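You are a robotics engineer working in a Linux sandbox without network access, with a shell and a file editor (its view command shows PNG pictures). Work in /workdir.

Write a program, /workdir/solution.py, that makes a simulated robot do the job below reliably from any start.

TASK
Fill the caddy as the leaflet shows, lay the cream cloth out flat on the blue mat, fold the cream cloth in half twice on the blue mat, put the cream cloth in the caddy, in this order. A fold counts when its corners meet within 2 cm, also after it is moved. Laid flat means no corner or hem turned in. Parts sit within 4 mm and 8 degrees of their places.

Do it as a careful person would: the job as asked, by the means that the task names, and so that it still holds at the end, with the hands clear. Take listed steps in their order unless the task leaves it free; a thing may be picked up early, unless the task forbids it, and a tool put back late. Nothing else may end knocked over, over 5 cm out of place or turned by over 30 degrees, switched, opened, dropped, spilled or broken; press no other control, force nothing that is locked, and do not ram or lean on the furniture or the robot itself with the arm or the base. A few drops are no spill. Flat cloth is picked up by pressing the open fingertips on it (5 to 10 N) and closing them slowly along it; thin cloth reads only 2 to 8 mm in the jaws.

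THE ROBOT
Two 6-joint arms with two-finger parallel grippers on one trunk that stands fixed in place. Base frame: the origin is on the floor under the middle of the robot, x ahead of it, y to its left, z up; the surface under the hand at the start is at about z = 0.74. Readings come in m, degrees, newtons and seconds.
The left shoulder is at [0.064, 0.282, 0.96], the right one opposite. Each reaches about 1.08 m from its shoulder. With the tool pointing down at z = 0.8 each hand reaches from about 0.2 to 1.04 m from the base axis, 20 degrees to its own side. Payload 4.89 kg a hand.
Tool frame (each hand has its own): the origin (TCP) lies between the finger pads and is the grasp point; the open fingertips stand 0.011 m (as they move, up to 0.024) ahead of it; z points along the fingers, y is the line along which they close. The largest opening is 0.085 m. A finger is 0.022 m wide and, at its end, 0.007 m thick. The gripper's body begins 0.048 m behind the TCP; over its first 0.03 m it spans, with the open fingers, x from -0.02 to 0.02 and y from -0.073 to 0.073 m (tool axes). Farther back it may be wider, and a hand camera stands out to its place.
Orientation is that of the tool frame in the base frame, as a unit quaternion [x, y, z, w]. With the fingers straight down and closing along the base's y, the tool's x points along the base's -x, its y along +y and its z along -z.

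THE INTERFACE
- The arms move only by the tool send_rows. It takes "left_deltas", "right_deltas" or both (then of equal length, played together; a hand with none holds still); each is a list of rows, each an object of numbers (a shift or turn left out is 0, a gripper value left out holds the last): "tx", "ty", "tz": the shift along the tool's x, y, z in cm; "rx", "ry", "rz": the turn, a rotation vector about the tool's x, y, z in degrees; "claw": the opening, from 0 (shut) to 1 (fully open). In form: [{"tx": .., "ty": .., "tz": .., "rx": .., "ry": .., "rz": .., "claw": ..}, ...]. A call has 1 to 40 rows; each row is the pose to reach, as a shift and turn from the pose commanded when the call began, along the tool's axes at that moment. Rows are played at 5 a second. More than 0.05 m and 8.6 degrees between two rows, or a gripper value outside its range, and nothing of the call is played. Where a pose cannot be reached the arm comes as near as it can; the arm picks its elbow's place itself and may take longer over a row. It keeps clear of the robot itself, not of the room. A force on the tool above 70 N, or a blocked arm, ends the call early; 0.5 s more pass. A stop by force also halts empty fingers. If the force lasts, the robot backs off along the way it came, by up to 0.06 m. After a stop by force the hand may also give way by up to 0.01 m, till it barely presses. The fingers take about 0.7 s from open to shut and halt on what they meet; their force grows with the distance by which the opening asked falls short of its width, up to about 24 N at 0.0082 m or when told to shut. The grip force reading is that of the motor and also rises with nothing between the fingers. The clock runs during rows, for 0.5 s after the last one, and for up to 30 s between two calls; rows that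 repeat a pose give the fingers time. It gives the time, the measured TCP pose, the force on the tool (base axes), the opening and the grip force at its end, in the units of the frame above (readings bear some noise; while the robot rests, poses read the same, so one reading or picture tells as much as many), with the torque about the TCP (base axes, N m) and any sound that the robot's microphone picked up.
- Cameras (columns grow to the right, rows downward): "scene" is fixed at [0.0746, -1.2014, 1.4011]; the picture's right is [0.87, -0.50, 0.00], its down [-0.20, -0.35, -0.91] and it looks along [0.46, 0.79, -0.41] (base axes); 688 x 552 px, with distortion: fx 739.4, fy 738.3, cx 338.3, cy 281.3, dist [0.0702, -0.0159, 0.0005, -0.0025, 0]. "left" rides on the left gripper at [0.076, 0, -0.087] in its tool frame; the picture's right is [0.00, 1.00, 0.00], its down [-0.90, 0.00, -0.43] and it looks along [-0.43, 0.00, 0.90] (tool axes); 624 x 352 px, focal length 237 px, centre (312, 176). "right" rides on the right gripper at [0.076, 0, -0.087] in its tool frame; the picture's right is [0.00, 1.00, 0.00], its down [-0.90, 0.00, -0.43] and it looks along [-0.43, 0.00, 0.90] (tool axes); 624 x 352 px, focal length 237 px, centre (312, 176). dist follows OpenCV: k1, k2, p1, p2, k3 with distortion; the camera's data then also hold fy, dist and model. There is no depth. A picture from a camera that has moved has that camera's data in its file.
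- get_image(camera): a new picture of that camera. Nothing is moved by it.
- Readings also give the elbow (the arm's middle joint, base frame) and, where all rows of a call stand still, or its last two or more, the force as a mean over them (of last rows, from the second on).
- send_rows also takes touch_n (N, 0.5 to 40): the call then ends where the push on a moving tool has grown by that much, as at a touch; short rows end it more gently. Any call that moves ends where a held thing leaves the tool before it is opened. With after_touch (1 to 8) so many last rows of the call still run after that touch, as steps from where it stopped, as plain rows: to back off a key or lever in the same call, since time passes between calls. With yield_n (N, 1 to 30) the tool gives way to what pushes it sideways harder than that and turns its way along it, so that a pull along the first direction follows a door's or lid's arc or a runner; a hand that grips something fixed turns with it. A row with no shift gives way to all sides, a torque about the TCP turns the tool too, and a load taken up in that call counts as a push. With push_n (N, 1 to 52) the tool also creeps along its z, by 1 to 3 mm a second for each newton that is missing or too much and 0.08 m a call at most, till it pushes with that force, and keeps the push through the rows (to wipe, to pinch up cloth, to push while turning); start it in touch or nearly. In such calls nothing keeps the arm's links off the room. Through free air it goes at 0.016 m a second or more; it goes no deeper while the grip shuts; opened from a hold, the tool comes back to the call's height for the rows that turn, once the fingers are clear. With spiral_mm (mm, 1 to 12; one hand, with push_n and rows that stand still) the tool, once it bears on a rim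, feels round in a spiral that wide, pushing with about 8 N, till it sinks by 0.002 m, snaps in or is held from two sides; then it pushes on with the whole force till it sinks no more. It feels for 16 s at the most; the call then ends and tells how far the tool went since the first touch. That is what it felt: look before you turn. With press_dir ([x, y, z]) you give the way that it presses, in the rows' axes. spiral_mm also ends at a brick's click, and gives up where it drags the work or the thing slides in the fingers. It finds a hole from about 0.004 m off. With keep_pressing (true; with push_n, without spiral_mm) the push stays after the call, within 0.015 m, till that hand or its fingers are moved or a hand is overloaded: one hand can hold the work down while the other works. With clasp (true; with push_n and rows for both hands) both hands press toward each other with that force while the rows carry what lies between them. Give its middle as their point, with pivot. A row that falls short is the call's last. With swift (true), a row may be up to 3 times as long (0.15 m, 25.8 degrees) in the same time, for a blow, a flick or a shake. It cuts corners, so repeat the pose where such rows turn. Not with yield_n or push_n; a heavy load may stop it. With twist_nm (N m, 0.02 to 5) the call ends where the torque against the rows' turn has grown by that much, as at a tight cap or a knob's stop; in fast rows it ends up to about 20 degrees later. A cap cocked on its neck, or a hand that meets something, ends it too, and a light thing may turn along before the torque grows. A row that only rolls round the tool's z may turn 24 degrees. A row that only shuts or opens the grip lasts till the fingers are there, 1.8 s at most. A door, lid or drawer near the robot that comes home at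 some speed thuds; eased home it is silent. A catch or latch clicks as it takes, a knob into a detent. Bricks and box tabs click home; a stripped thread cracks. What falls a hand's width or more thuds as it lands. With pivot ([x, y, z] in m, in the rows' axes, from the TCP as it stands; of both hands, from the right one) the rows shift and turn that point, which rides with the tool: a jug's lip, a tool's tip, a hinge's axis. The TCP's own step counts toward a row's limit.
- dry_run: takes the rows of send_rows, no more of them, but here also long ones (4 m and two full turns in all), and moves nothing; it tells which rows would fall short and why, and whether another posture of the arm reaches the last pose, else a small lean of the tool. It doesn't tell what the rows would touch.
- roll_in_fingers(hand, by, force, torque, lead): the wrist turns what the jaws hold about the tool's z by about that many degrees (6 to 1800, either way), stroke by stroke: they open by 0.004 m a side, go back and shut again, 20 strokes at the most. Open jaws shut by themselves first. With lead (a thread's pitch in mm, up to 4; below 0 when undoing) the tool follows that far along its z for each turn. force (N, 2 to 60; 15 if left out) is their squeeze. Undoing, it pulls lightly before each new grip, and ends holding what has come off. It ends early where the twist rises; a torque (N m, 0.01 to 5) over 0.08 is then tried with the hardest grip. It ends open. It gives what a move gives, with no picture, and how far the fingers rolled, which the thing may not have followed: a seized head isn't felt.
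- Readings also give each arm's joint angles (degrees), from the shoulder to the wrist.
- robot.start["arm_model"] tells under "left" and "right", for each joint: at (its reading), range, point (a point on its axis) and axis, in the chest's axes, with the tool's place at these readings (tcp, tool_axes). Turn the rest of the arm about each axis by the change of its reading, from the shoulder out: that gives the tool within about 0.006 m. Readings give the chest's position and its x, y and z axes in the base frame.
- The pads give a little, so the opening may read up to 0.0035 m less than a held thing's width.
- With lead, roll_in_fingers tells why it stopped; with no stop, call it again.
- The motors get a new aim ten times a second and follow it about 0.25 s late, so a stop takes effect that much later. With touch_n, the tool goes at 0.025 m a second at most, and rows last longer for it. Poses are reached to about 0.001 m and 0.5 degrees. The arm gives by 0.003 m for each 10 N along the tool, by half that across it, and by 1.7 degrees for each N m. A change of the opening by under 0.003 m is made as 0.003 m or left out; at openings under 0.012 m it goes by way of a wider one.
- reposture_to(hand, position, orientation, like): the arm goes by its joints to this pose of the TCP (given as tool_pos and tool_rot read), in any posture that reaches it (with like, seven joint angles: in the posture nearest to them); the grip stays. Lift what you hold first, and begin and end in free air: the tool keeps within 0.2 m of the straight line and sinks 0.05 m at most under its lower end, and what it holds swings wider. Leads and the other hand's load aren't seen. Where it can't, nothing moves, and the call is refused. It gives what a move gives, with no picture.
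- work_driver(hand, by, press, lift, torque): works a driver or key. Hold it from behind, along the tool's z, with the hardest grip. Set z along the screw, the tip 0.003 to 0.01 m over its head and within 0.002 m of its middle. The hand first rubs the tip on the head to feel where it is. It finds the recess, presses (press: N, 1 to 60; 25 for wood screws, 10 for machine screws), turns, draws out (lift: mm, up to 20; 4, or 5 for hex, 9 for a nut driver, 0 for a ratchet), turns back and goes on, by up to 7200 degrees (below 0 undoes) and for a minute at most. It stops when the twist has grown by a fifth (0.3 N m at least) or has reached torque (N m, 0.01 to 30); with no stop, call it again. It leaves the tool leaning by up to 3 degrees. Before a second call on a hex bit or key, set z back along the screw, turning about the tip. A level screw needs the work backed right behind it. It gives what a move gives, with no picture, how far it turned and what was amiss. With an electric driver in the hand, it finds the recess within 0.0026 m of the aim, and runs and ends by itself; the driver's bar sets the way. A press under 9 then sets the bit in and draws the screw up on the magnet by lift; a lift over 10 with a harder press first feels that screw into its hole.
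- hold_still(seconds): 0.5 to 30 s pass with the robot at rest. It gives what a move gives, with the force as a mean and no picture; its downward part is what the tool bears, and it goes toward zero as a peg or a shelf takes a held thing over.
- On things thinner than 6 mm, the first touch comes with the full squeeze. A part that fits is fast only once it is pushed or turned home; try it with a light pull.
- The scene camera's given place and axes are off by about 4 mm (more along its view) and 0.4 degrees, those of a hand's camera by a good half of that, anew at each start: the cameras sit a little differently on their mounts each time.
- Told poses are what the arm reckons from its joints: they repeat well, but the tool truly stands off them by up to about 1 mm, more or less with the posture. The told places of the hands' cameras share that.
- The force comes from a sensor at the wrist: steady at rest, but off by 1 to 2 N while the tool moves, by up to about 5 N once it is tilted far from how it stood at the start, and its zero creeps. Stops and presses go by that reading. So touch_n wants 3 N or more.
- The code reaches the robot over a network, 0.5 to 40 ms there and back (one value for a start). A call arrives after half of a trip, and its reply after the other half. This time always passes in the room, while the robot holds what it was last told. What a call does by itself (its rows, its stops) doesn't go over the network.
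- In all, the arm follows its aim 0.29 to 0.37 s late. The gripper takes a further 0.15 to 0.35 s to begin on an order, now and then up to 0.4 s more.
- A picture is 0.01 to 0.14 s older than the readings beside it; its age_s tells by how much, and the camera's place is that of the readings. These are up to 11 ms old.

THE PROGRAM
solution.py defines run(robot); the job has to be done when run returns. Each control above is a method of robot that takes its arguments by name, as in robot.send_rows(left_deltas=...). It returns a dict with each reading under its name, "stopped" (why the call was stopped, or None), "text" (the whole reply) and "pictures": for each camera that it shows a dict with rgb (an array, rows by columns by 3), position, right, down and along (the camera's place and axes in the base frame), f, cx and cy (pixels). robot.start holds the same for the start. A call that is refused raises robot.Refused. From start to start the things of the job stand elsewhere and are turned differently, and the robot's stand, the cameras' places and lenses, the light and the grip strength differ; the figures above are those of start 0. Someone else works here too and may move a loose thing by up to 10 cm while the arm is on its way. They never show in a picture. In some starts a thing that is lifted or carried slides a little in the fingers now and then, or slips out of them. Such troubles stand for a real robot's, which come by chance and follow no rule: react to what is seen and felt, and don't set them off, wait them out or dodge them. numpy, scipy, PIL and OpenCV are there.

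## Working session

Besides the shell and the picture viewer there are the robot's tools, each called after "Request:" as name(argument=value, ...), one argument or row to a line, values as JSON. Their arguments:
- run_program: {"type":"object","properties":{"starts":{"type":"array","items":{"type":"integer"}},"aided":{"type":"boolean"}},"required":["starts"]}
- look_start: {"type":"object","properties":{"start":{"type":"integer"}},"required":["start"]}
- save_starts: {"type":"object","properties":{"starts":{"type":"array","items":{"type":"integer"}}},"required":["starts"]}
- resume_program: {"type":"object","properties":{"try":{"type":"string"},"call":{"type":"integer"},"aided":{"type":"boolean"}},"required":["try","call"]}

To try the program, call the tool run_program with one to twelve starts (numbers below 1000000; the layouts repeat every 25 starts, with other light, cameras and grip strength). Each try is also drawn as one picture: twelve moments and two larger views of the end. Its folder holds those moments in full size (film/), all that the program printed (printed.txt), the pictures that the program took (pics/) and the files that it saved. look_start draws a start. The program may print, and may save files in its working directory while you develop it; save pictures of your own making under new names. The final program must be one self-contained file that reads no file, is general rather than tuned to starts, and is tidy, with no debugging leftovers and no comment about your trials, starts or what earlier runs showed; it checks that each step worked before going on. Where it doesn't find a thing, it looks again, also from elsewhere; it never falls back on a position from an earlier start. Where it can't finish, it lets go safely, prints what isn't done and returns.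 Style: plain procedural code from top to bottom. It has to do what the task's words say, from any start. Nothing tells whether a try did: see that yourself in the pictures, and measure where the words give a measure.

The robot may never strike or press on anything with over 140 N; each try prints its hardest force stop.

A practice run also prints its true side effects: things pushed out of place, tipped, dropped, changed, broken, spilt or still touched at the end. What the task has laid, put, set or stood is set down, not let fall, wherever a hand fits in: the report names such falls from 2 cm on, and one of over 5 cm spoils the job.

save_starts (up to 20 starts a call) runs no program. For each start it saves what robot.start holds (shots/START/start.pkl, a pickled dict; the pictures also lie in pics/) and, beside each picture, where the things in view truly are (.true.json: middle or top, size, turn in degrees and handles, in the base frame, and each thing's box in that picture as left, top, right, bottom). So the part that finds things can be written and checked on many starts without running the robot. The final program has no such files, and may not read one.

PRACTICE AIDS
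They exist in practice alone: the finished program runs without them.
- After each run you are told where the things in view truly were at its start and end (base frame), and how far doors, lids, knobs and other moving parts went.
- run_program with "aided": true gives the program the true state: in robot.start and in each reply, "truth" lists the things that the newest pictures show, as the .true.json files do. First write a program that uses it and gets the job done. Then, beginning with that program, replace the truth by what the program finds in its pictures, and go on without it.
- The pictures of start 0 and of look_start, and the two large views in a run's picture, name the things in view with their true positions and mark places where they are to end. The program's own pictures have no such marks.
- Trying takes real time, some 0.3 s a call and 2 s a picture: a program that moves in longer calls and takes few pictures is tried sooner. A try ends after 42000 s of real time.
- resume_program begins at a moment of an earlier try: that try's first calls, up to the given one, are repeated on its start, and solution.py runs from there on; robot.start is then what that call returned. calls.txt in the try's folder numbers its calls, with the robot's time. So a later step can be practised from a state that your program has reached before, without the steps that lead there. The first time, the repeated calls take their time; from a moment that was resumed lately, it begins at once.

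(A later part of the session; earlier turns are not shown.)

```bash
cd /workdir; cat src/20_vision.py src/35_findcloth.py src/90_run.py dev/devlog.py dev/c1.py dev/g.sh dev/build.py
```

```text
# ---------------------------------------------------------------- pictures

def colour_maps(rgb):
    """For each colour, how likely each pixel is to have it. Table and mat tell the cast and the exposure."""
    logs = np.log(cv2.GaussianBlur(rgb, (0, 0), 0.8) + 4)
    tint = np.dstack([logs[..., 0] - logs[..., 1], logs[..., 2] - logs[..., 1], logs.mean(-1)])
    cast = np.vstack([tint[::3, ::3].reshape(-1, 3) - COLOURS[name][0] for name in ('table', 'mat')])
    cast = cast[np.hypot(cast[:, 0], cast[:, 1]) < 0.13]
    tint -= np.median(cast, 0) if len(cast) > 300 else (0, 0, 4.3)
    like = {name: (1 + (((tint - np.float32(mean)) / np.float32(spread)) ** 2).sum(-1) / 8) ** -5 / np.prod(spread)
            for name, (mean, spread) in COLOURS.items()}
    total = sum(like.values()) + 0.02
    return {name: (value / total).astype(np.float32) for name, value in like.items()}, tint


def clear_of_fingers(pic, opening):
    """1 where the picture is not hidden by the hand's own fingers, else 0."""
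    rows, columns = pic['rgb'].shape[:2]
    tip = np.array([0.011 - 0.076, opening / 2, ahead(opening) + 0.087])
    depth = tip @ (-0.43, 0, 0.90)
    u, v = pic['f'] * tip[1] / depth, pic['cy'] + pic['f'] * (tip @ (-0.90, 0, -0.43)) / depth
    mask = np.ones((rows, columns), np.float32)
    for side in (-1, 1):
        finger = [(u - 6, v - 9), (u + 26, v - 9), (u + 52, v + 26), (u + 112, v + 38), (columns / 2, rows - 12),
                  (columns / 2, rows), (0, rows), (0, rows - 24), (u - 6, rows - 24)]
        cv2.fillPoly(mask, [np.int32([(pic['cx'] + side * a, b) for a, b in finger])], 0)
    return mask


def prepared(raw, opening, mount):
    """A camera's picture with what is derived from it; mount corrects the camera's place and axes."""
    rgb = np.asarray(raw['rgb'], np.float32)
    pic = dict(rgb=rgb, f=raw['f'], cx=raw['cx'] - 0.5, cy=raw['cy'] - 0.5, position=np.array(raw['position']),
               axes=Rot.from_matrix(np.array([raw['right'], raw['down'], raw['along']]).T).as_matrix())
    pic['smooth'] = cv2.GaussianBlur(rgb, (0, 0), 0.7)
    du, dv = (cv2.Sobel(pic['smooth'], -1, *order) / 8 for order in ((1, 0), (0, 1)))
    edges = np.dstack([(du * du - dv * dv).sum(-1), 2 * (du * dv).sum(-1)])
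    pic['edges'] = cv2.GaussianBlur(edges / ((du * du + dv * dv).sum(-1, keepdims=True) + 30), (0, 0), 0.7)
    pic['maps'], pic['tint'] = colour_maps(rgb)
    pic['clear'] = clear_of_fingers(pic, opening)
    return remounted(pic, mount)


def remounted(pic, mount):
    return dict(pic, position=pic['position'] + pic['axes'] @ mount[:3],
                axes=pic['axes'] @ Rot.from_rotvec(mount[3:]).as_matrix())


def project(pic, points):
    d = (points - pic['position']) @ pic['axes']
    return d[..., :2] * (pic['f'] / np.maximum(d[..., 2:], 1e-3)) + (pic['cx'], pic['cy'])


def back_project(pic, uv, z):
    uv = np.asarray(uv, float)
    rays = np.concatenate([uv - (pic['cx'], pic['cy']), np.full_like(uv[..., :1], pic['f'])], -1) @ pic['axes'].T
    return pic['position'] + rays * (z - pic['position'][2]) / np.minimum(rays[..., 2:], -1e-3)


def sample(image, uv):
    """The image's values at an array of pixel places with two leading axes; 0 outside the picture."""
    return cv2.remap(image, np.clip(uv, -9, 9999).astype(np.float32), None, cv2.INTER_LINEAR)


def edge_scores(pic, segments, shifts):
    """For each shift, the share of the segments that then lie along an edge in the picture."""
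    ends = project(pic, segments)
    along = ends[:, 1] - ends[:, 0]
    u, v = (along / np.maximum(np.linalg.norm(along, axis=1, keepdims=True), 1e-6)).T
    edges = sample(pic['edges'] * pic['clear'][..., None], project(pic, segments.mean(1) + shifts[:, None]))
    return (edges[..., 0] * (v * v - u * u) - 2 * edges[..., 1] * u * v).mean(1)


def edge_offsets(pic, uv, normals, reach):
    """How far along its normal the clearest edge lies from each pixel place, and how far to trust it."""
    steps = np.arange(-reach - 1, reach + 1.1, 0.5)
    lines = uv[:, None] + normals[:, None] * steps[:, None]
    colours = sample(pic['smooth'], lines)
    change = np.linalg.norm(colours[:, 2:] - colours[:, :-2], axis=-1)
    best = 1 + np.argmax((change * np.exp(-0.5 * (steps[1:-1] / reach) ** 2))[:, 1:-1], 1)
    before, peak, after = (change[np.arange(len(uv)), best + k] for k in (-1, 0, 1))
    offsets = steps[best + 1] + 0.25 * (before - after) / np.minimum(before - 2 * peak + after, -1e-6)
    seen = (sample(pic['clear'], lines).min(1) > 0.99) & (peak >= np.maximum(before, after))
    return np.where(seen, offsets, 0), np.clip(peak / 10, 0, 1) * seen


def fit_edges(pics, outline, place, rot, slack, pivot=None, frame=Rot.identity(), mount_slack=(0, 0), reach=5):
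    """Moves a model until its outline lies on the pictures' edges.

    outline(pic, place, rot) gives short segments in the model's own axes. slack holds the shifts (m) and
    turns (degrees) to be expected along the frame's axes, mount_slack those of the camera on its mount.
    Gives the place, the rotation, the camera's correction and the share of the outline that fits."""
    scale = np.r_[slack[:3], np.radians(slack[3:]), [mount_slack[0]] * 3, [np.radians(mount_slack[1])] * 3]
    pivot = place if pivot is None else pivot

    def moved(x):
        step = x * scale
        twist = Rot.from_rotvec(frame.apply(step[3:6]))
        return pivot + twist.apply(place - pivot) + frame.apply(step[:3]), twist * rot, step[6:]

    def misses(x):
        p, r, mount = moved(x)
        return np.concatenate([((project(remounted(pic, mount), p + r.apply(points)) - uv) * normals).sum(1)
                               for pic, points, uv, normals in found])

    x, trust = np.zeros(12), np.zeros(0)
    for width in (reach, (reach + 2) / 2, 2, 2):
        p, r, mount = moved(x)
        found, trusts = [], []
        for pic in pics:
            view = remounted(pic, mount)
            segments = outline(view, p, r)
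            ends = project(view, p + segments @ r.as_matrix().T)
            along = ends[:, 1] - ends[:, 0]
            normals = along[:, ::-1] * (1, -1) / np.maximum(np.linalg.norm(along, axis=1, keepdims=True), 1e-6)
            offsets, sure = edge_offsets(view, ends.mean(1), normals, width)
            shown = sample(view['clear'], ends.mean(1)[None])[0] > 0.99
            found.append((pic, segments.mean(1)[shown], (ends.mean(1) + normals * offsets[:, None])[shown],
                          normals[shown]))
            trusts.append(sure[shown])
        trust = np.concatenate(trusts)
        if trust.sum() < 10:
            return place, rot, np.zeros(6), 0.0
        for _ in range(3):
            weights = np.sqrt(trust / (1 + (misses(x) / (0.25 * width)) ** 2))
            x = least_squares(lambda y: np.r_[misses(y) * weights, y], x, method='lm', max_nfev=40).x
    return *moved(x), float(np.mean((np.abs(misses(x)) < 1) & (trust > 0.2)))


# ---------------------------------------------------------------- finding the mat, the leaflet and the caddy

def segments_of(points):
    return np.stack([points[:-1], points[1:]], 1)


def circle(middle, radius, count=48):
    angles = np.linspace(0, 2 * np.pi, count + 1)
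    return np.asarray(middle) + radius * np.stack([np.cos(angles), np.sin(angles), 0 * angles], 1)


def rectangle_sides(half, z, inset):
    """The four sides as (outward normal, points along it)."""
    sides = []
    for k in (0, 1):
        for sign in (-1, 1):
            normal, along = np.eye(3)[k] * sign, np.eye(3)[1 - k]
            run = np.linspace(inset - half[1 - k], half[1 - k] - inset, 40)
            sides.append((normal, normal * half[k] + along * run[:, None] + UP * z))
    return sides


def best_match(pic, evidence, points, wanted, places, yaws):
    """The place and yaw at which the evidence (-1 to 1) under the points best agrees with what is wanted."""
    evidence = cv2.GaussianBlur(evidence * pic['clear'], (0, 0), 1.0)
    scores = np.array([sample(evidence, project(pic, places[:, None] + turn('z', yaw).apply(points))) @ wanted
                       for yaw in yaws]) / np.abs(wanted).sum()
    k, i = np.unravel_index(np.argmax(scores), scores.shape)
    return places[i], turn('z', yaws[k]), scores[k, i]


def border_points(half, z, gap):
    sides = rectangle_sides(half, z, 0.015)
    inner, outer = (np.vstack([run[::4] + normal * shift for normal, run in sides]) for shift in (-gap, gap))
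    return np.vstack([inner, outer]), np.r_[np.ones(len(inner)), -np.ones(len(outer))]


def mat_outline(pic, place, rot):
    return np.vstack([segments_of(run) for _, run in rectangle_sides(MAT_HALF, 0, 0.01)])


def find_mat(pic):
    """The middle of the mat's top, or None."""
    places = grid(np.arange(0.45, 0.95, 0.004), np.arange(-0.35, 0.3, 0.004), [MAT_Z]).reshape(-1, 3)
    place, rot, score = best_match(pic, 2 * pic['maps']['mat'] - 1, *border_points(MAT_HALF, 0, 0.005), places, [0])
    place, _, _, share = fit_edges([pic], mat_outline, place, rot, (0.005, 0.005, 0, 0, 0, 0))
    return place if score > 0.4 and share > 0.4 else None


def table_edge(pic, place, rot):
    return segments_of(np.outer(np.linspace(-0.12, 0.12, 60), (0, 1, 0)))


def find_edge(pic):
    """The x of the table's near edge, or None."""
    run = np.outer(np.linspace(-0.12, 0.12, 20), (0, 1, 0))
    places = at(S['mat'], TABLE_Z) - np.outer(np.arange(0.185, 0.3, 0.002), (1, 0, 0)) - (0, 0.06, 0)
    place, rot, score = best_match(pic, 2 * pic['maps']['table'] - 1, np.vstack([run + (0.006, 0, 0), run - (0.006, 0, 0)]),
                                   np.repeat([1, -1], len(run)), places, [0])
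    place, _, _, share = fit_edges([pic], table_edge, place, rot, (0.01, 0, 0, 0, 0, 0), reach=8)
    return place[0] if score > 0.4 and share > 0.5 else None


def find_leaflet(pic):
    """The middle of the leaflet's lower edge and its rotation, or None."""
    up_the_face = LEAFLET_SLOPE * np.linspace(0.01, 0.15, 8)[:, None]
    lower, sides = np.outer(np.linspace(-0.2, 0.2, 21), (0, 1, 0)), []
    for sign in (-1, 1):
        sides.append([up_the_face + (0, sign * (LEAFLET_HALF + gap), 0) for gap in (-0.006, 0.01)])
    inner = np.vstack([lower + LEAFLET_SLOPE * 0.006] + [side[0] for side in sides])
    outer = np.vstack([lower - (0.008, 0, 0)] + [side[1] for side in sides])
    places = at(S['mat'], TABLE_Z) + grid(np.arange(0.16, 0.36, 0.004), np.arange(-0.35, 0.25, 0.006), [0]).reshape(-1, 3)
    evidence = 1 - 2 * (pic['maps']['table'] + pic['maps']['mat'])
    place, rot, score = best_match(pic, evidence, np.vstack([inner, outer]),
                                   np.r_[np.ones(len(inner)), -np.ones(len(outer))], places, np.arange(-30, 31, 2))
    return (place, rot) if score > 0.4 else None


def from_leaflet(points):
    """How far the nearest of the points is from the leaflet and its stand; below 0 inside."""
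    place, rot = S['leaflet']
    x, y, z = rot.inv().apply(points - place).T
    return np.max([z * LEAFLET_SLOPE[0] - x * LEAFLET_SLOPE[2], np.abs(y) - LEAFLET_HALF, z - 0.265], 0).min()


def caddy_outline(pic, place, rot):
    """The rims of the empty holes, the bare peg, and the walls' edges that stand out against the table."""
    eye = rot.inv().apply(pic['position'] - place)
    lines = [circle(middle, radius) for middle, radius in HOLES[S['filled']:]]
    if S['filled'] <= len(HOLES):
        lines.append(circle(PEG + UP * PEG_Z, 0.011))
        toward = (eye - PEG) * (1, 1, 0)
        if np.linalg.norm(toward) > 0.04:
            spread = np.degrees(np.arccos(PEG_RADIUS / np.linalg.norm(toward)))
            lines += [PEG + turn('z', angle).apply(unit(toward)) * PEG_RADIUS + np.outer(np.linspace(0.025, 0.057, 13), UP)
                      for angle in (-spread, spread)]
    lines += [run - UP * RIM_Z * (normal @ (eye - run[0]) > 0)
              for normal, run in rectangle_sides(CADDY_HALF + 0.0002, RIM_Z, 0.015)]
    return np.vstack([segments_of(line) for line in lines])


def find_caddy(pic, near, span, yaws):
    """The caddy's place and rotation within span of a point, or None."""
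    points, wanted = border_points(CADDY_HALF, RIM_Z, 0.006)
    evidence = 1 - 2 * (pic['maps']['table'] + pic['maps']['mat'])
    place, rot = at(near, TABLE_Z), turn('z', np.mean(yaws))
    for step, reach, turns in ((0.006, span, yaws), (0.002, 0.008, None)):
        steps = np.arange(-reach, reach + 1e-6, step)
        turns = heading(rot.apply((1, 0, 0))) + np.arange(-3, 4) if turns is None else turns
        place, rot, score = best_match(pic, evidence, points, wanted, place + grid(steps, steps, [0]).reshape(-1, 3),
                                       turns)
    place, rot, _, share = fit_edges([pic], caddy_outline, place, rot, (0.005, 0.005, 0, 0, 0, 2), reach=7)
    return (place, rot) if score > 0.2 and share > 0.55 else None




# ---------------------------------------------------------------- finding the cloth

def cloth_outline(*pics):
    """The outline of the cloth on the table and the mat, as points a millimetre apart; None if it isn't seen.

    Each place is judged from the nearest camera that sees it."""
    points = S['mat'] + grid(np.arange(-0.215, 0.3, 0.001), np.arange(-0.23, 0.62, 0.001), [0.001])[:, :, 0]
    covers, distances = [], []
    for pic in pics:
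        uv = project(pic, points)
        maps = {name: sample(values * pic['clear'], uv) for name, values in pic['maps'].items()}
        stripes = maps['table'] + maps['orange'] + maps['brown'] + 0.5 * maps['white']
        covers.append(maps['cloth'] + stripes * on_mat(points, -0.003))
        distances.append(np.linalg.norm(points - pic['position'], axis=-1) + (sample(pic['clear'], uv) < 0.99))
    cover = np.choose(np.argmin(distances, 0), covers)
    mask = cv2.morphologyEx(np.uint8(cover > 0.5), cv2.MORPH_OPEN, np.ones((3, 3)))
    mask = cv2.morphologyEx(mask, cv2.MORPH_CLOSE, cv2.getStructuringElement(cv2.MORPH_ELLIPSE, (25, 25)))
    contours, _ = cv2.findContours(mask, cv2.RETR_EXTERNAL, cv2.CHAIN_APPROX_NONE)
    contour = max(contours, key=cv2.contourArea, default=None)
    if contour is None or cv2.contourArea(contour) < 5000:
        return None
    return points[contour[:, 0, 1], contour[:, 0, 0], :2]


def area_of(outline):
    return cv2.contourArea(np.float32(outline))


def corners_of(outline):
    """The near right, far right, far left and near left corner of an outline."""
    slant = (cv2.minAreaRect(np.float32(outline))[2] + 45) % 90 - 45
    diagonals = turn('z', slant).apply([(-1, -1, 0), (1, -1, 0), (1, 1, 0), (-1, 1, 0)])[:, :2]
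    return np.array([outline[reach > reach.max() - 0.0008].mean(0) for reach in diagonals @ outline.T])


def edge_at(outline, point, direction):
    """The outermost place at which a line from a point in some direction meets the outline."""
    along, across = (outline - point) @ direction, (outline - point) @ (-direction[1], direction[0])
    return point + direction * along[np.abs(across) < max(0.003, np.abs(across).min() + 0.001)].max()


# ---------------------------------------------------------------- the job

def run(robot):
    S.clear()
    S.update(robot=robot, now=robot.start, mount={hand: np.zeros(6) for hand in HANDS}, parts={}, filled=0)
    try:
        survey()
        fill_caddy()
        lay_flat()
    except Trouble as trouble:
        log('GAVE UP', trouble)
        print('Not done:', trouble)


import os, time
np.set_printoptions(precision=4, suppress=True, linewidth=200)
_NAMES = {'starch bottle': 'blue starch bottle', 'stain stick': 'yellow stain stick', 'clothes brush': 'round clothes brush', 'lint roll': 'green lint roll', 'stopper': 'orange stopper'}
def log(*a):
    t = S['now']['time'] if 'now' in S else 0
    line = f'{t:6.1f} ' + ' '.join(f'{x:.4g}' if isinstance(x, float) else str(x) for x in a)
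    if 'robot' in S:
        with open('log.txt', 'a') as f: f.write(line + '\n')
    elif S.get('verbose'): print(line)
def truth_of(part, place, rot):
    name = _NAMES[part.name] if part else 'caddy'
    T = [t for t in S.get('truth') or [] if t['name'] == name and 'centre' in t]
    if not T: return ''
    c = middle_of(part, place, rot) if part else place + UP * 0.032
    return f"| err {np.round((c - T[0]['centre']) * 1000, 1)} tilt {T[0]['tilt']}"
def true_cloth():
    T = [t for t in S.get('truth') or S['now'].get('truth') or [] if t['name'] == 'cream cloth']
    return T[0] if T else None
def variant():
    return int(os.getcwd().split('start')[-1]) // 25
def dump(hand, reply):
    import pickle, inspect
    S['truth'] = reply.get('truth')
    S['n'] = S.get('n', 0) + 1
    d = {k: v for k, v in S.items() if k not in ('robot', 'now', 'held')}
    d['now'] = {k: v for k, v in S['now'].items() if k not in ('pictures', 'arm_model')}
    if 'held' in S: d['held'] = (S['held'][0], S['held'][1].name, *S['held'][2:])
    who = [f.function for f in inspect.stack()[2:5] if f.function != 'look_from'][0]
    pickle.dump((hand, dict(reply['pictures'][hand]), d), open(f"d{S['n']:03d}_{who}.pkl", 'wb'))
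def restore(robot, f):
    import pickle, glob
    d = pickle.load(open(sorted(glob.glob('/workdir/runs/' + f))[-1], 'rb'))[2]
    S.clear(); S.update(d); S.update(robot=robot, now=robot.start)
    if 'held' in S: S['held'] = (S['held'][0], {p.name: p for p in PARTS}[S['held'][1]], *S['held'][2:])
def cloth_truth():
    T = [t for t in (S['now'].get('truth') or []) if t['name'] == 'cream cloth']
    T = T or [t for t in (S.get('truth') or []) if t['name'] == 'cream cloth']
    return T[0] if T else None
def cloth_report(seen=None):
    t = cloth_truth()
    if t is None: return ''
    C = np.array(t['own_corners'])[[1, 2, 3, 0]]
    s = f"true {np.round((C - S['mat']) * 1000).astype(int).tolist()} open {t['lies_open']} top {t['top_z']}"
    D = np.linalg.norm(C[:, None] - C[None], axis=-1) * 1000
    if D.max() < 120:
        return f"at {np.round((C.mean(0) - S['mat']) * 1000).astype(int).tolist()} {np.round((C - C.mean(0)) * 1000).astype(int).tolist()} top {t['top_z']} SPREAD {D.max():.0f}"
    elif D[1, 2] < 100: s += f" B-T near {np.round((C[3] - C[0]) * 1000)} far {np.round((C[2] - C[1])[:2] * 1000)}"
    elif D[0, 1] < 150: s += f" PAIRS {np.round((C[0] - C[1])[:2] * 1000)} {np.round((C[3] - C[2])[:2] * 1000)}"
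    else: s += f" sides {D[0,1]:.0f} {D[1,2]:.0f} {D[2,3]:.0f} {D[3,0]:.0f}"
    if seen is not None: s += f" seen-true {np.round((seen - C[:, :2]) * 1000).astype(int).tolist()}"
    return s
def quick_start(robot):
    """skips the parts: mat, caddy from the truth, cameras calibrated on the mat"""
    S.clear()
    S.update(robot=robot, now=robot.start, mount={hand: np.zeros(6) for hand in HANDS}, parts={}, filled=0)
    S['mat'] = np.array([t for t in robot.start['truth'] if t['name'] == 'blue mat'][0]['top'])
    S['caddy'] = at(S['mat'][:2] + (-0.015, -0.37), TABLE_Z), Rot.identity()
    for hand, side in HANDS.items():
        calibrate(hand, mat_outline, S['mat'], Rot.identity(), (0.0003, 0.0003, 0, 0, 0, 0),
              [((0, 0.05 * side, 0.24), down(0, -20)), ((0, 0.02 * side, 0.19), down(-90 * side, -10)), ((0, 0.02 * side, 0.19), down(-45 * side, 5))])
    locate_edge()
def spread_true():
    C = np.array(cloth_truth()['own_corners'])
    return np.linalg.norm(C[:, None] - C[None], axis=-1).max()

def run(robot):
    quick_start(robot)
    S['filled'] = 5
    S['leaflet'] = at(S['mat'][:2] + (0.23, -0.05), TABLE_Z), Rot.identity()
    n = int(os.getcwd().split('start')[-1])
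    k = STARTS.index(n)
    S['V1'] = [0.05, 0.05, 0.04, 0.04, 0.06, 0.06][k % 6]
    S['V2'] = [0.04, 0.06][k // 6]
    S['V3'] = k % 2
    log('VARIANT', S['V1'], S['V2'], S['V3'])
    try:
        fold_and_stow()
    except Trouble as trouble:
        log('GAVE UP', trouble)
STARTS = [4, 9, 18, 20, 22, 54, 34, 43, 29, 47, 45, 59]
#!/bin/bash
# g.sh RUN regex [starts]: compact log lines
r=$1; re=$2; shift 2
for d in runs/${r}_start*; do s=${d##*start}; [ $# -gt 0 ] && ! [[ " $* " == *" $s "* ]] && continue
echo "== $s"; grep -E "$re" $d/log.txt | sed -E 's/array\(([^)]*)\)/\1/g; s/np.float64\(([^)]*)\)/\1/g; s/, /,/g; s/ +/ /g; s/ open [0-9.]+//; s/top 0\./top /; s/\[ /[/g; s/\. / /g; s/\.\]/]/g; s/ seen-true.*//' | cut -c1-${W:-200}; done
"""build.py dev [extra files replacing 90_run] | build.py final"""
import glob, sys, re, ast
files = sorted(glob.glob('/workdir/src/*.py'))
if sys.argv[1] == 'dev':
    s = ''.join(open(f).read() for f in files + ['/workdir/dev/devlog.py'] + sys.argv[2:])
else:
    s = ''.join(open(f).read() for f in files)
    drop = set()
    for n in ast.walk(ast.parse(s)):
        if isinstance(n, ast.Expr) and isinstance(n.value, ast.Call) and getattr(n.value.func, 'id', '') == 'log':
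            drop |= set(range(n.lineno, n.end_lineno + 1))
    s = ''.join(l for k, l in enumerate(s.splitlines(True), 1) if k not in drop and '# DEV' not in l)
compile(s, 'solution.py', 'exec')
open('/workdir/solution.py', 'w').write(s)
print(len(s.splitlines()), 'lines')
```

```bash
cd /workdir; cat src/30_findparts.py src/50_parts.py
```

```text
# ---------------------------------------------------------------- finding the parts

RINGS = {part.name: [np.vstack([circle((0, 0, z / 1000), r / 1000) for z, r in piece]) for piece in part.pieces]
         for part in PARTS}


def on_mat(points, margin=0.0):
    return (np.abs(np.asarray(points)[..., :2] - S['mat'][:2]) < MAT_HALF + margin).all(-1)


def floor_at(xy):
    """The height of whatever a thing at this place would rest on."""
    place, rot = S['caddy']
    if (np.abs(rot.inv().apply(at(xy, place[2]) - place)[:2]) < CADDY_HALF).all():
        return place[2] + FLOOR_Z
    return MAT_Z if on_mat(xy) else TABLE_Z


def part_hulls(pic, part, place, rot):
    """The outline of each piece: its points on the part and their pixel places."""
    hulls = []
    for ring in RINGS[part.name]:
        uv = project(pic, place + rot.apply(ring)).astype(np.float32)
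        order = cv2.convexHull(uv, returnPoints=False)[:, 0]
        hulls.append((ring[order], uv[order]))
    return hulls


def part_outline(part):
    def outline(pic, place, rot):
        hulls = part_hulls(pic, part, place, rot)
        from_above = rot.inv().apply(pic['position'] - place)[2] > part.height
        segments = []
        for points, uv in hulls:
            others = [] if from_above and uv is hulls[-1][1] else [other for _, other in hulls if other is not uv]
            for k in range(len(uv)):
                count = int(min(np.linalg.norm(uv[k] - uv[k - 1]) / 3, 60)) + 1
                run, pixels = (np.linspace(line[k - 1], line[k], count + 1) for line in (points, uv))
                segments += [segment for segment, (u, v) in zip(segments_of(run), segments_of(pixels).mean(1))
                             if all(cv2.pointPolygonTest(other, (float(u), float(v)), True) < -0.5 for other in others)]
        return np.array(segments)
    return outline


def part_evidence(pic, part):
    """Above 0 where a pixel has the part's colours, below 0 where it shows the table, mat or cloth."""
    maps = dict(pic['maps'])
    rows, columns = pic['clear'].shape
    floor = back_project(pic, grid(np.arange(rows), np.arange(columns))[..., ::-1], MAT_Z)
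    beside_mat = ~on_mat(floor, 0.005)
    maps['blue'], maps['mat'] = maps['blue'] + maps['mat'] * beside_mat, maps['mat'] * ~beside_mat
    place, rot = S['caddy']
    maps['white'] = maps['white'] * (np.abs((floor - place) @ rot.as_matrix())[..., :2] > CADDY_HALF + 0.02).any(-1)
    weights = dict(table=-1, mat=-1, cloth=-0.6, white=-0.5)
    weights.update(zip(part.colours, (1, 0.8)))
    return np.pad(sum(weight * maps[name] for name, weight in weights.items()) * pic['clear'], 200)


def best_shift(pic, part, evidence, place, rot, reach):
    """The shift in pixels at which the part's shape covers the most evidence, that amount, and the shape's area."""
    hulls = [uv for _, uv in part_hulls(pic, part, place, rot)]
    low, high = np.floor(np.vstack(hulls).min(0)).astype(int), np.ceil(np.vstack(hulls).max(0)).astype(int) + 1
    if (low - reach < -200).any() or (high + reach + 200 > evidence.shape[::-1]).any():
        return np.zeros(2), 0.0, 1.0
    shape = np.zeros((high - low)[::-1], np.float32)
    for uv in hulls:
        cv2.fillConvexPoly(shape, np.int32((uv - low) * 16), 1, shift=4)
    (left, top), (right, bottom) = low + 200 - reach, high + 200 + reach
    _, score, _, spot = cv2.minMaxLoc(cv2.matchTemplate(evidence[top:bottom, left:right], shape, cv2.TM_CCORR))
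    return np.array(spot) - reach, score, shape.sum()


def resting(part, middle, rot):
    """The place of the part's foot when it rests, turned by rot, with its middle over a point."""
    lowest = min(rot.apply(ring)[:, 2].min() for ring in RINGS[part.name])
    return at(middle[:2] - rot.apply(UP * part.height / 2)[:2], floor_at(middle) - lowest)


def middle_of(part, place, rot):
    return place + rot.apply(UP * part.height / 2)


def find_part(pic, part, near=None, span=0.15, fallen=False):
    """The place of the part's foot and its rotation, or None. With fallen, it may also lie or stand on its head."""
    evidence = part_evidence(pic, part)
    own = cv2.morphologyEx(np.uint8(pic['maps'][part.colours[0]] * pic['clear'] > 0.5), cv2.MORPH_OPEN, np.ones((3, 3)))
    _, _, stats, centres = cv2.connectedComponentsWithStats(own)
    spots = [back_project(pic, centres[k], TABLE_Z + part.height / 3)
             for k in 1 + np.argsort(-stats[1:, 4]) if stats[k, 4] > 20]
    spots = [p for p in spots if (np.linalg.norm((p - near)[:2]) < span if near is not None else on_table(p))]
    rots = [Rot.identity()]
    if fallen:
        rots += [turn('x', 180)] + [turn('z', yaw) * turn('y', 90) for yaw in range(0, 360, 15)]
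    best = None
    for spot in spots[:3]:
        for rot in rots:
            middle = spot
            for reach in (30, 8, 3):
                place = resting(part, middle, rot)
                shift, score, area = best_shift(pic, part, evidence, place, rot, reach)
                middle = middle_of(part, place, rot)
                middle = back_project(pic, project(pic, middle) + shift, middle[2])
            score *= 1.0 if rot is rots[0] else 0.93
            if score / area > 0.3 and from_leaflet(middle[None]) > 0 and (best is None or score > best[0]):
                best = score, resting(part, middle, rot), rot
    if best is None:
        return None
    _, place, rot = best
    place, rot, _, share = fit_edges([pic], part_outline(part), place, rot, (0.003, 0.003, 0.0003, 0.3, 0.3, 8),
                                     pivot=middle_of(part, place, rot), reach=3)
    log('   fit', part.name, best[0], share, rot.apply(UP))  # DEV
    return (place, rot) if share > 0.3 else None


def on_table(p):
    return -0.24 < p[0] - S['mat'][0] < 0.47 and -0.8 < p[1] - S['mat'][1] < 0.72


def find_held(pic, part, tool, place, rot):
    """Where a held part really is, given the tool's pose and where the part should be; None if it isn't seen.

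    Between the pads it can have slid along the tool's x and z, and tipped about its y."""
    tcp, axes = tool
    pic = dict(pic, clear=np.ones_like(pic['clear']))
    in_shade = project(pic, tcp + axes.apply((-0.5 * part.radius, 0, -0.028)))[1]
    pic['clear'][int(in_shade if part.height - part.grip > 0.028 else -28):] = 0
    outline = part_outline(part)
    kept = fit_edges([pic], outline, place, rot, (0.0005, 0.0005, 0.0002, 0.3, 0.2, 0), pivot=tcp, frame=axes, reach=2)
    segments = outline(pic, *kept[:2])
    foot = kept[0] + segments[segments[..., 2].max(1) < 0.004] @ kept[1].as_matrix().T
    log('   foot', edge_scores(pic, foot, np.zeros((1, 3)))[0] if len(foot) else 0, kept[3])
    if kept[3] > 0.2 and (len(foot) < 5 or edge_scores(pic, foot, np.zeros((1, 3)))[0] > 0.3):
        return kept[:2]
    segments = place + outline(pic, place, rot) @ rot.as_matrix().T
    shifts = grid(np.arange(-0.008, 0.0081, 0.001), [0], np.arange(-0.006, 0.03, 0.001)).reshape(-1, 3)
    best = (-np.inf,)
    for tip in np.arange(-24, 25, 1.5):
        twist = Rot.from_rotvec(axes.apply((0, tip, 0)), degrees=True)
        scores = edge_scores(pic, tcp + (segments - tcp) @ twist.as_matrix().T, axes.apply(shifts))
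        scores -= 0.06 * np.tanh(np.abs(shifts) @ (200, 0, 60) + abs(tip) / 10)
        k = np.argmax(scores)
        if scores[k] > best[0]:
            best = scores[k], tcp + twist.apply(place - tcp) + axes.apply(shifts[k]), twist * rot
    place, rot, _, share = fit_edges([pic], outline, *best[1:], (0.001, 0.0005, 0.001, 0.7, 1, 0),
                                     pivot=tcp, frame=axes, reach=3)
    log('   SLID in hand', best[0], share)
    return (place, rot) if share > 0.3 else None


def without(pic, part, place, rot):
    """The picture with a part's shape counted as hidden."""
    clear = pic['clear'].copy()
    for _, uv in part_hulls(pic, part, place, rot):
        cv2.fillConvexPoly(clear, np.int32(uv), 0)
        cv2.polylines(clear, [np.int32(uv)], True, 0, 7)
    return dict(pic, clear=clear)


def seat_of(part):
    place, rot = S['caddy']
    return place + rot.apply(part.seat)


def is_seated(pic, part):
    shift, score, area = best_shift(pic, part, part_evidence(pic, part), seat_of(part), Rot.identity(), 0)
    log('seated?', part.name, score / area)
    return score / area > 0.15


# ---------------------------------------------------------------- the survey

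def first_found(what, find, hand, views):
    """Looks from one view after the other till find sees the thing."""
    for place, rot in views:
        found = find(look_from(hand, np.array(place), rot))
        if found is not None:
            return found
    raise Trouble(f'the {what} was not found')


def locate_caddy():
    x, y = S['mat'][:2] + (0, -0.35)
    S['caddy'] = first_found('caddy', lambda pic: find_caddy(pic, (x, y), 0.17, np.arange(-30, 31, 3)), 'right',
                             [((x + 0.04, y + dy, 1.04), down(0, lean)) for dy, lean in ((0, -20), (0.1, -20), (-0.05, -5))])


def calibrate(hand, outline, place, rot, slack, views):
    """Finds how a camera sits on its mount from views of a known thing. Gives that thing's pose, or None."""
    views = [(within_reach(hand, place + rot.apply(shift), axes), axes, FULL_OPEN) for shift, axes in views]
    send(hand, *views[0])
    pics = []
    for view in views:
        move({hand: [view] * 2})
        pics.append(look(hand))
    place, rot, mount, share = fit_edges(pics, outline, place, rot, slack, mount_slack=(0.003, 0.3), reach=9)
    log('calibrated', hand, mount[:3] * 1000, np.degrees(mount[3:]), share, place)
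    if share > 0.6:
        S['mount'][hand] = mount
        return place, rot


def locate_mat():
    S['mat'] = first_found('mat', find_mat, 'right', [((x, y, 1.06), down(0, -20))
                                                      for x, y in ((0.72, -0.15), (0.65, -0.25), (0.78, -0.05))])


def locate_edge():
    x, y = S['mat'][:2]
    S['edge'] = first_found("table's edge", find_edge, 'right',
                            [((x - 0.1, y + dy, z), down(0, -20)) for dy, z in ((-0.06, 0.92), (-0.12, 0.98), (0, 1.02))])
    log('edge', S['edge'] - x)


def locate_cloth():
    x, y = S['mat'][:2]
    S['cloth'] = first_found('cloth', cloth_outline, 'left',
                             [((x + dx, y + dy, 1.02), down(0, -20)) for dx, dy in ((-0.02, 0.33), (0, 0.1), (0.1, 0.4))])


def note_parts(pic, parts, fallen=False):
    for part in parts:
        found = find_part(pic, part, fallen=fallen) if part.name not in S['parts'] else None
        if found is not None:
            S['parts'][part.name] = found
            log('  saw', part.name, found[0], found[1].apply(UP))


def table_views():
    """Views that between them show the whole table from several sides."""
    views = [('left', 0.06, 0.36, 0, 0), ('left', 0.10, 0.27, 0, 15), ('left', 0.08, 0.44, -20, 15),
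             ('left', 0.02, 0.42, 0, -20), ('right', 0.04, 0, 0, -10), ('right', 0.04, -0.35, 0, -10),
             ('left', 0.12, 0.25, 45, 10), ('left', 0.12, 0.48, -45, 10), ('right', 0.06, -0.5, 0, 15),
             ('right', 0.06, 0, 0, 20)]
    return [(hand, at(S['mat'][:2] + (x, y), 1.04), down(yaw, lean)) for hand, x, y, yaw, lean in views]


def survey():
    """Finds the mat, the caddy, the leaflet and the parts."""
    move({hand: [(at(pose(hand)[0], 1.06), None, FULL_OPEN), (np.array([0.65, 0.27 * side, 1.06]), down(), FULL_OPEN)]
          for hand, side in HANDS.items()})
    locate_mat()
    for _ in range(3):
        locate_caddy()
        caddy = calibrate('right', caddy_outline, *S['caddy'], (0.005, 0.005, 0, 0, 0, 2),
                          [((0.06, 0, 0.22), down(0, -15)), ((0.11, -0.02, 0.15), down(-60)), ((0.13, 0, 0.14), down()),
                           ((0.11, 0.03, 0.15), down(90)), ((0.11, 0.02, 0.15), down(135))])
        if caddy:
            S['caddy'] = caddy
            break
    else:
        raise Trouble('the camera could not be set true on the caddy')
    locate_mat()
    locate_edge()
    x, y = S['mat'][:2]
    S['leaflet'] = first_found('leaflet', find_leaflet, 'right',
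                               [((x + 0.03, y + dy, 1.02), down(0, 15)) for dy in (-0.05, 0.08, -0.15)])
    log('mat', S['mat'], 'leaflet', S['leaflet'][0], heading(S['leaflet'][1].apply((1, 0, 0))))
    calibrate('left', mat_outline, S['mat'], Rot.identity(), (0.0007, 0.0007, 0, 0, 0, 0),
              [((0, 0.05, 0.24), down(0, -20)), ((0, 0.02, 0.19), down(-90, -10)), ((0, 0.02, 0.19), down(-45, 5))])
    locate_cloth()
    for hand, place, rot in table_views()[:4]:
        if len(S['parts']) < len(PARTS):
            note_parts(look_from(hand, place, rot), PARTS)


# ---------------------------------------------------------------- filling the caddy

def search(part):
    """Looks for a part from view after view, whether it stands or lies."""
    views = table_views()
    views.sort(key=lambda view: np.linalg.norm(view[1][:2] - S['lost_at'][:2]) if 'lost_at' in S else 0)
    for hand, place, rot in views:
        note_parts(look_from(hand, place, rot), [part], fallen=True)
        if part.name in S['parts']:
            return True
    return False


def gap_for(part):
    return 2 * part.radius + 0.024


def plan_grip(part, place, rot):
    """The hand and the pose with which to take a part: within reach, clear of the rest, as upright as can be."""
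    axis = rot.apply(UP)
    points = hand_points(gap_for(part))
    if axis[2] > 0.7:
        grips = [(place + axis * part.grip, down(yaw, lean), abs(lean) * 2e-4 + abs(yaw - 45) * 1e-5)
                 for yaw in range(-120, 121, 15) for lean in (0, 15, 30, 40, -15, -30)]
    else:
        raise Trouble(f'the {part.name} does not stand')
    plans = []
    for hand in HANDS:
        for tcp, axes, cost in grips:
            reach = min(reach_left(hand, tcp + UP * rise, axes) for rise in (0, 0.145))
            room = clearance(tcp + axes.apply(points) + UP * np.array([0, 0.05, 0.1])[:, None, None], part)
            direct = hand == 'right' and axes.apply(UP)[2] < -0.999 and tcp[1] < S['mat'][1] + MAT_HALF[1]
            if reach > 0 and (direct or hand == 'left' or tcp[1] < S['mat'][1]):
                plans.append((2 * min(reach, 0.015) + min(room, 0.02) - cost + 0.01 * direct, room, hand, tcp, axes, direct))
    if not plans:
        raise Trouble(f'the {part.name} is out of reach')
    best = max(plans, key=lambda plan: plan[0])
    log('  grip', best[2], best[3], 'z', best[4].apply(UP), 'yaw', heading(-best[4].apply((1, 0, 0))), 'room', best[1])
    return best[2:]


def pick_up(part):
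    """Takes hold of a part after a close look at it. Gives the hand, and whether it can go straight to the caddy."""
    for _ in range(5):
        place, rot = S['parts'].pop(part.name)
        S['lost_at'] = place
        hand, tcp, axes, direct = plan_grip(part, place, rot)
        top = max(p[2] for p in (place, place + rot.apply(UP * part.height))) + 0.05
        send(hand, at(tcp, max(top, tcp[2] + 0.06)), axes, gap_for(part))
        found = find_part(look(hand), part, near=place, fallen=True)
        if found is None:
            raise Trouble(f'the {part.name} is no longer there')
        shift = middle_of(part, *found) - middle_of(part, place, rot)
        log('  close', found[0], 'shift', shift, 'axis', found[1].apply(UP), truth_of(part, *found))
        if np.linalg.norm(shift) < 0.012 and found[1].apply(UP) @ rot.apply(UP) > 0.98:
            break
        S['parts'][part.name] = found
    else:
        raise Trouble(f'the {part.name} is seen at a new place each time')
    tcp = tcp + shift
    move({hand: [(at(tcp, pose(hand)[0][2] - 0.02), axes, None)]})
    if move({hand: [(tcp, axes, None)]}, step=0.02, touch_n=8):
        raise Trouble(f'the fingers met something on the way to the {part.name}')
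    play({hand: stay(hand, ROLL_GRIP * (part is ROLL), 4)})
    log('  width', width(hand), reading(hand, 'finger_force'))
    if not holds_part(hand) or width(hand) > 2 * part.radius + 0.004:
        raise Trouble(f'the {part.name} is not in the fingers')
    place, rot = found
    place = place - axes.apply((0, 1, 0)) * axes.inv().apply(middle_of(part, place, rot) - pose(hand)[0])[1]
    hold(hand, part, place, rot)
    return hand, direct


def holds_part(hand):
    return width(hand) > 0.012 and reading(hand, 'finger_force') > 1.5


def hold(hand, part, place, rot):
    """Notes how the part sits in the hand."""
    tcp, axes = pose(hand)
    S['held'] = hand, part, axes.inv().apply(place - tcp), axes.inv() * rot


def held_pose():
    hand, _, place, rot = S['held']
    tcp, axes = pose(hand)
    return tcp + axes.apply(place), axes * rot


def look_at_held():
    """Corrects how the part sits in the hand from a new picture; gives that picture with the part blanked."""
    hand, part = S['held'][:2]
    pic = look(hand)
    found = find_held(pic, part, pose(hand), *held_pose())
    if not holds_part(hand):
        raise Trouble(f'the {part.name} is no longer in the fingers')
    if found is None: log('  NOT SEEN in hand')  # DEV
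    found = found or held_pose()
    log('  held', (found[0] - held_pose()[0]) * 1000, found[1].apply(UP), truth_of(part, *found))
    hold(hand, part, *found)
    return without(pic, part, *found)


def upright_at(foot, yaw=None):
    """The waypoint at which the held part stands upright with its foot at a place."""
    hand, _, place, rot = S['held']
    axes = Rot.align_vectors([UP], [held_pose()[1].apply(UP)])[0] * pose(hand)[1]
    if yaw is not None:
        axes = turn('z', yaw + 90 - heading(axes.apply((0, 1, 0)))) * axes
    return foot - axes.apply(place), axes, None


def carry(foot, yaw):
    """Carries the held part, upright, to just over a place; it goes only as high as it has to."""
    hand, part = S['held'][:2]
    start, front = held_pose()[0], S['mat'][0] + 0.16
    for rise in np.arange(0.02, 0.15, 0.025):
        z = max(start[2] + rise, foot[2])
        feet = [at(start, z), at((min(start[0], front), start[1]), z), at(foot, z)]
        way = [upright_at(feet[0]), upright_at(feet[1]), upright_at(feet[2], yaw), upright_at(foot, yaw)]
        points = [np.linspace(a + circle((0, 0, 0), part.radius, 8), b + circle((0, 0, 0), part.radius, 8), 30)
                  for a, b in zip(feet, feet[1:])]
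        points += [np.linspace(*[tcp + axes.apply(hand_points(2 * part.radius)) for tcp, axes, _ in leg], 30)
                   for leg in zip(way, way[1:3])]
        if min(clearance(p[2:], part) for p in points) > 0.012:
            break
    log('  carry', rise)
    move({hand: way}, step=0.03)


def let_go(rise=0.0):
    hand, part = S['held'][:2]
    S['parts'][part.name] = held_pose()
    del S['held']
    tcp, axes = pose(hand)
    move({hand: stay(hand, gap_for(part)) + [(at(tcp, max(tcp[2] + 0.06, 0.9)), axes, None)]}, step=0.025)


def stand_on_mat():
    """Stands the held part on the middle of the mat, where both hands reach it."""
    hand, part = S['held'][:2]
    foot = S['mat'] + (0, 0.02, 0)
    now = heading(pose(hand)[1].apply((0, 1, 0))) - 90
    yaws = sorted(range(-120, 121, 15), key=lambda yaw: abs((yaw - now + 180) % 360 - 180))
    yaw = max(yaws, key=lambda yaw: min(reach_left(hand, *upright_at(foot + UP * 0.1, yaw)[:2]), 0.01))
    other = 'left' if hand == 'right' else 'right'
    move({other: way_to(other, at((0.6, foot[1] + 0.38 * HANDS[other]), 0.98), down(), FULL_OPEN)})
    carry(foot + UP * 0.02, yaw)
    look_at_held()
    move({hand: [upright_at(foot + UP * 0.008)]})
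    if not move({hand: [upright_at(foot - UP * 0.015)]}, step=0.003, touch_n=3):
        raise Trouble(f'the {part.name} did not meet the mat')
    log('  set', held_pose()[0] - foot)
    let_go()
    S['parts'][part.name] = at(S['parts'][part.name][0], MAT_Z), Rot.identity()


def aim_at_seat(part):
    """Looks at the held part and at its seat; gives the place of the seat, or None if the caddy has been moved."""
    pic = look_at_held()
    for seated in PARTS[:min(S['filled'], 3)]:
        pic = without(pic, seated, seat_of(seated), Rot.identity())
    place, rot, _, share = fit_edges([pic], caddy_outline, *S['caddy'], (0.002, 0.002, 0, 0, 0, 0.5), reach=7)
    log('  caddy', (place - S['caddy'][0]) * 1000, share, truth_of(None, place, rot))
    if share < 0.55:
        return None
    S['caddy'] = place, rot
    if part is STOPPER:
        place, rot, _, share = fit_edges([pic], part_outline(ROLL), seat_of(ROLL), Rot.identity(),
                                         (0.003, 0.003, 0, 0, 0, 0), reach=9)
        log('  roll', (place - seat_of(ROLL)) * 1000, share, truth_of(ROLL, place, rot))
        return at(place, seat_of(part)[2]) if share > 0.4 else None
    return seat_of(part)


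def push_home(seat):
    """Pushes on the held part, giving way sideways, for as long as it sinks toward its seat."""
    for _ in range(8):
        before = pose('right')[0][2]
        play({'right': stay('right', None, 6)}, push_n=10, yield_n=1.5)
        log('  push', held_pose()[0] - seat, reading('right', 'contact_force'), reading('right', 'torque'))
        if before - pose('right')[0][2] < 0.001 or held_pose()[0][2] < seat[2]:
            break
    move({'right': [(pose('right')[0] + UP * 0.0003 * reading('right', 'contact_force')[2], None, None)]})


def insert():
    """Puts the part in the right hand into its seat, aiming from over the caddy's plain floor."""
    part = S['held'][1]
    mouth = TABLE_Z + part.mouth
    beside = S['caddy'][1].apply((-0.075, -0.2 * part.seat[1], 0))
    carry(at(seat_of(part) + beside, mouth + 0.015), 90)
    for miss in [np.zeros(3)] * 2 + list(circle((0, 0, 0), 0.001, 4)[:4]):
        move({'right': [upright_at(at(seat_of(part) + beside, mouth + 0.015))]}, step=0.02)
        seat = aim_at_seat(part)
        if seat is None:
            stand_on_mat()
            locate_caddy()
            raise Trouble('the caddy has been moved')
        move({'right': [upright_at(at(seat + miss, mouth + rise)) for rise in (0.015, 0.008)]}, step=0.02)
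        touched = move({'right': [upright_at(seat + miss - UP * 0.012)]}, step=0.004, touch_n=6)
        above = held_pose()[0][2] - seat[2]
        log('  down', touched, above, reading('right', 'contact_force'), reading('right', 'torque'))
        if touched and above > 0.003:
            push_home(seat)
        if touched and held_pose()[0][2] - seat[2] < 0.003:
            let_go()
            return
        move({'right': [(pose('right')[0] + UP * (mouth + 0.012 - held_pose()[0][2]), None, None)]}, step=0.01)
    stand_on_mat()
    raise Trouble(f'the {part.name} does not go in')


def free_hands():
    """Sets down what is held where it is, opens the hands and lifts them apart."""
    if 'held' in S:
        hand = S['held'][0]
        S['lost_at'] = pose(hand)[0]
        if holds_part(hand):
            move({hand: [(at(pose(hand)[0], TABLE_Z + 0.02), None, None)]}, step=0.004, touch_n=4)
        del S['held']
    low = {hand: (pose(hand)[0], min(width(hand) + 0.024, FULL_OPEN)) for hand in HANDS if pose(hand)[0][2] < 0.92}
    if low:
        apart = 0.08 * (len(low) - 1)
        move({hand: stay(hand, opening) + [(at(tcp + (0, share * apart * HANDS[hand], 0), z), None, opening)
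                                           for share, z in ((0.1, tcp[2] + 0.02), (1, 0.93))]
              for hand, (tcp, opening) in low.items()}, step=0.025)


def put_in_caddy(part):
    for _ in range(12):
        try:
            if part.name not in S['parts'] and not search(part):
                raise Trouble(f'the {part.name} was not found')
            hand, direct = pick_up(part)
            if not direct:
                stand_on_mat()
                continue
            insert()
            move({'right': [(pose('right')[0] + (0, -0.02, 0.02), None, FULL_OPEN)]})
            if is_seated(look('right'), part):
                S['parts'][part.name] = seat_of(part), Rot.identity()
                log('  in', truth_of(part, seat_of(part), Rot.identity()))
                return
            del S['parts'][part.name]
        except Trouble as trouble:
            log('TROUBLE', trouble, [pose(h)[0] for h in HANDS])
            free_hands()
            S['robot'].get_image(camera='scene')  # DEV
            if any(t in str(trouble) for t in ('not found', 'not stand', 'not go in', 'caddy has')): raise  # DEV
    raise Trouble(f'the {part.name} could not be put in')


def fill_caddy():
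    for part in PARTS:
        log('PART', part.name)
        put_in_caddy(part)
        S['filled'] += 1
```

```bash
cd /workdir; sed -n '/putting the cloth in the caddy/,$p' dev/60_cloth_v3.py; ls runs | tail -30; ls runs/055_start22 | head -50
```

```text
# ---------------------------------------------------------------- putting the cloth in the caddy

def gather_end(edge):
    """Takes all layers at the folded cloth's end: one finger stands on the cloth, the other pushes the edges up to it."""
    gap, roll = S['V1'], 2
    press({'right': (edge + (0, gap / 2 - 0.006), down(0, 0, roll))}, gap, 8)
    for _ in range(4):
        force, torque = reading('right', 'contact_force'), reading('right', 'torque')
        lopsided = (torque[0] - 0.02 * force[1]) / force[2] / (gap / 2 + 0.003)
        log('  lopsided', roll, lopsided)
        if abs(lopsided) < 0.5:
            break
        roll += np.sign(lopsided)
        play({'right': [(pose('right')[0], down(0, 0, roll), gap)] * 4}, push_n=8)
    tcp, axes = pose('right')
    play({'right': [(tcp + (0, (gap - opening) / 2, 0), axes, opening)
                    for opening in np.r_[np.linspace(gap, 0.016, 6)[1:], 0.016, 0.016]]}, push_n=8)
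    for _ in range(3):
        play({'right': stay('right', 0.016, 3)}, push_n=2.5)
        log('  16mm', width('right'), reading('right', 'finger_force'), reading('right', 'contact_force'))
        shut(['right'])
        if reading('right', 'finger_force') > 15:
            break
    log('  gathered', cloth_report())


def stow(outline):
    """Draws the folded cloth by its end over the caddy's wall and lays it in the bin."""
    corners = corners_of(outline)
    inset = 0.045
    edge = edge_at(outline, np.array([corners[1, 0] - inset, corners[:, 1].mean()]), np.array([0, -1.0]))
    send('right', at(edge, 0.86), down(), 0.06)
    gather_end(edge)
    place, rot = S['caddy']
    middle = place + rot.apply(BIN_MIDDLE)

    def over_bin(y, z, roll=0, opening=0.0):
        return fingertips('right', at(middle + rot.apply((0.06 - inset, y, 0)), z), rot * down(0, 0, roll), opening)

    move({'right': [(pose('right')[0] + (0, -0.01, 0.024), None, 0), over_bin(0.17, 0.81, 10), over_bin(0.10, 0.81, 10),
                    over_bin(0.03, 0.79, 10)]}, step=0.015)
    log('  over', cloth_report())
    check_hold(['right'])
    z, end, roll = 0.757, -0.06, S['V2']
    move({'right': [over_bin(-0.02, 0.775, 10), over_bin(end, z, roll)]}, step=0.015)
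    log('  laid', width('right'), reading('right', 'finger_force'), cloth_report())
    move({'right': [over_bin(end, z, roll, 0.016)] * 2
          + [over_bin(end + 0.008 - opening / 2, z, 0, opening) for opening in (0.026, 0.036, 0.046, 0.056, 0.056)]
          + [over_bin(end - 0.02, z, 0, 0.056) for z in (0.79, 0.82)]}, step=0.015)
    look('right')  # DEV
    log('  RELEASED', cloth_report())
    pat = lambda y, z: fingertips('right', at(middle + rot.apply((0.06 - inset, y, 0)), z), rot * down(90), 0.05)
    move({'right': [pat(end + S['V3'][0], 0.80), pat(end + S['V3'][0], 0.78)]})
    move({'right': [pat(end + S['V3'][1], 0.748)]}, step=0.005, touch_n=5)
    look('right')  # DEV
    log('  PAT', tip_of('right')[2], cloth_report())
    move({'right': [(at(pose('right')[0], 0.85), None, None)]}, step=0.02)
    look_from('right', middle + (0.02, 0, 0.17), down(0, -20))
    log('  END', cloth_report())


def folds_in(outline):
    """How often the cloth has been folded neatly, by the size of its outline; None if it has no such shape."""
    size = np.sort(cv2.minAreaRect(np.float32(outline))[1])
    log('  size', size * 1000, area_of(outline) / size.prod())
    if is_flat(outline):
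        return 0
    for folds, neat in ((1, (0.175, 0.272)), (2, (0.151, 0.174))):
        if (np.abs(size - neat) < 0.012).all() and area_of(outline) > 0.85 * size.prod():
            return folds


def fold_and_stow():
    """Takes the cloth through its steps. After each, the cloth's outline tells which one is due."""
    steps, outline = [lay_flat, first_fold, second_fold, stow], None
    for _ in range(6):
        try:
            if outline is None:
                locate_cloth()
                outline = see_cloth(S['cloth'].mean(0) + (0.03, 0))
            folds = folds_in(outline)
            step = lay_flat if folds is None else steps[folds + 1]
            log('STEP', step.__name__)
            outline = step(outline)
            if step is stow:
                return
        except Trouble as trouble:
            log('TROUBLE', trouble, [pose(h)[0] for h in HANDS])
            free_hands()
            outline = None
    raise Trouble('the cloth could not be folded and put away')
053_start3
053_start34
053_start4
053_start43
053_start47
053_start9
054_start18
054_start20
054_start22
054_start28
054_start29
054_start3
054_start34
054_start4
054_start43
054_start45
054_start47
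054_start9
055_start18
055_start20
055_start22
055_start29
055_start34
055_start4
055_start43
055_start45
055_start47
055_start54
055_start59
055_start9
calls.txt
d001_calibrate.pkl
d002_calibrate.pkl
d003_calibrate.pkl
d004_calibrate.pkl
d005_calibrate.pkl
d006_calibrate.pkl
d007_first_found.pkl
d008_first_found.pkl
d009_see_cloth.pkl
d010_see_cloth.pkl
d011_see_cloth.pkl
d012_see_cloth.pkl
d013_see_cloth.pkl
d014_see_cloth.pkl
d015_see_cloth.pkl
d016_see_cloth.pkl
d017_second_fold.pkl
d018_see_cloth.pkl
d019_see_cloth.pkl
d020_turn_to_edge.pkl
d021_turn_to_edge.pkl
d022_see_cloth.pkl
d023_see_cloth.pkl
d024_scoop.pkl
d025_stow.pkl
d026_stow.pkl
film
film.png
log.txt
pics
printed.txt
solution.py
```

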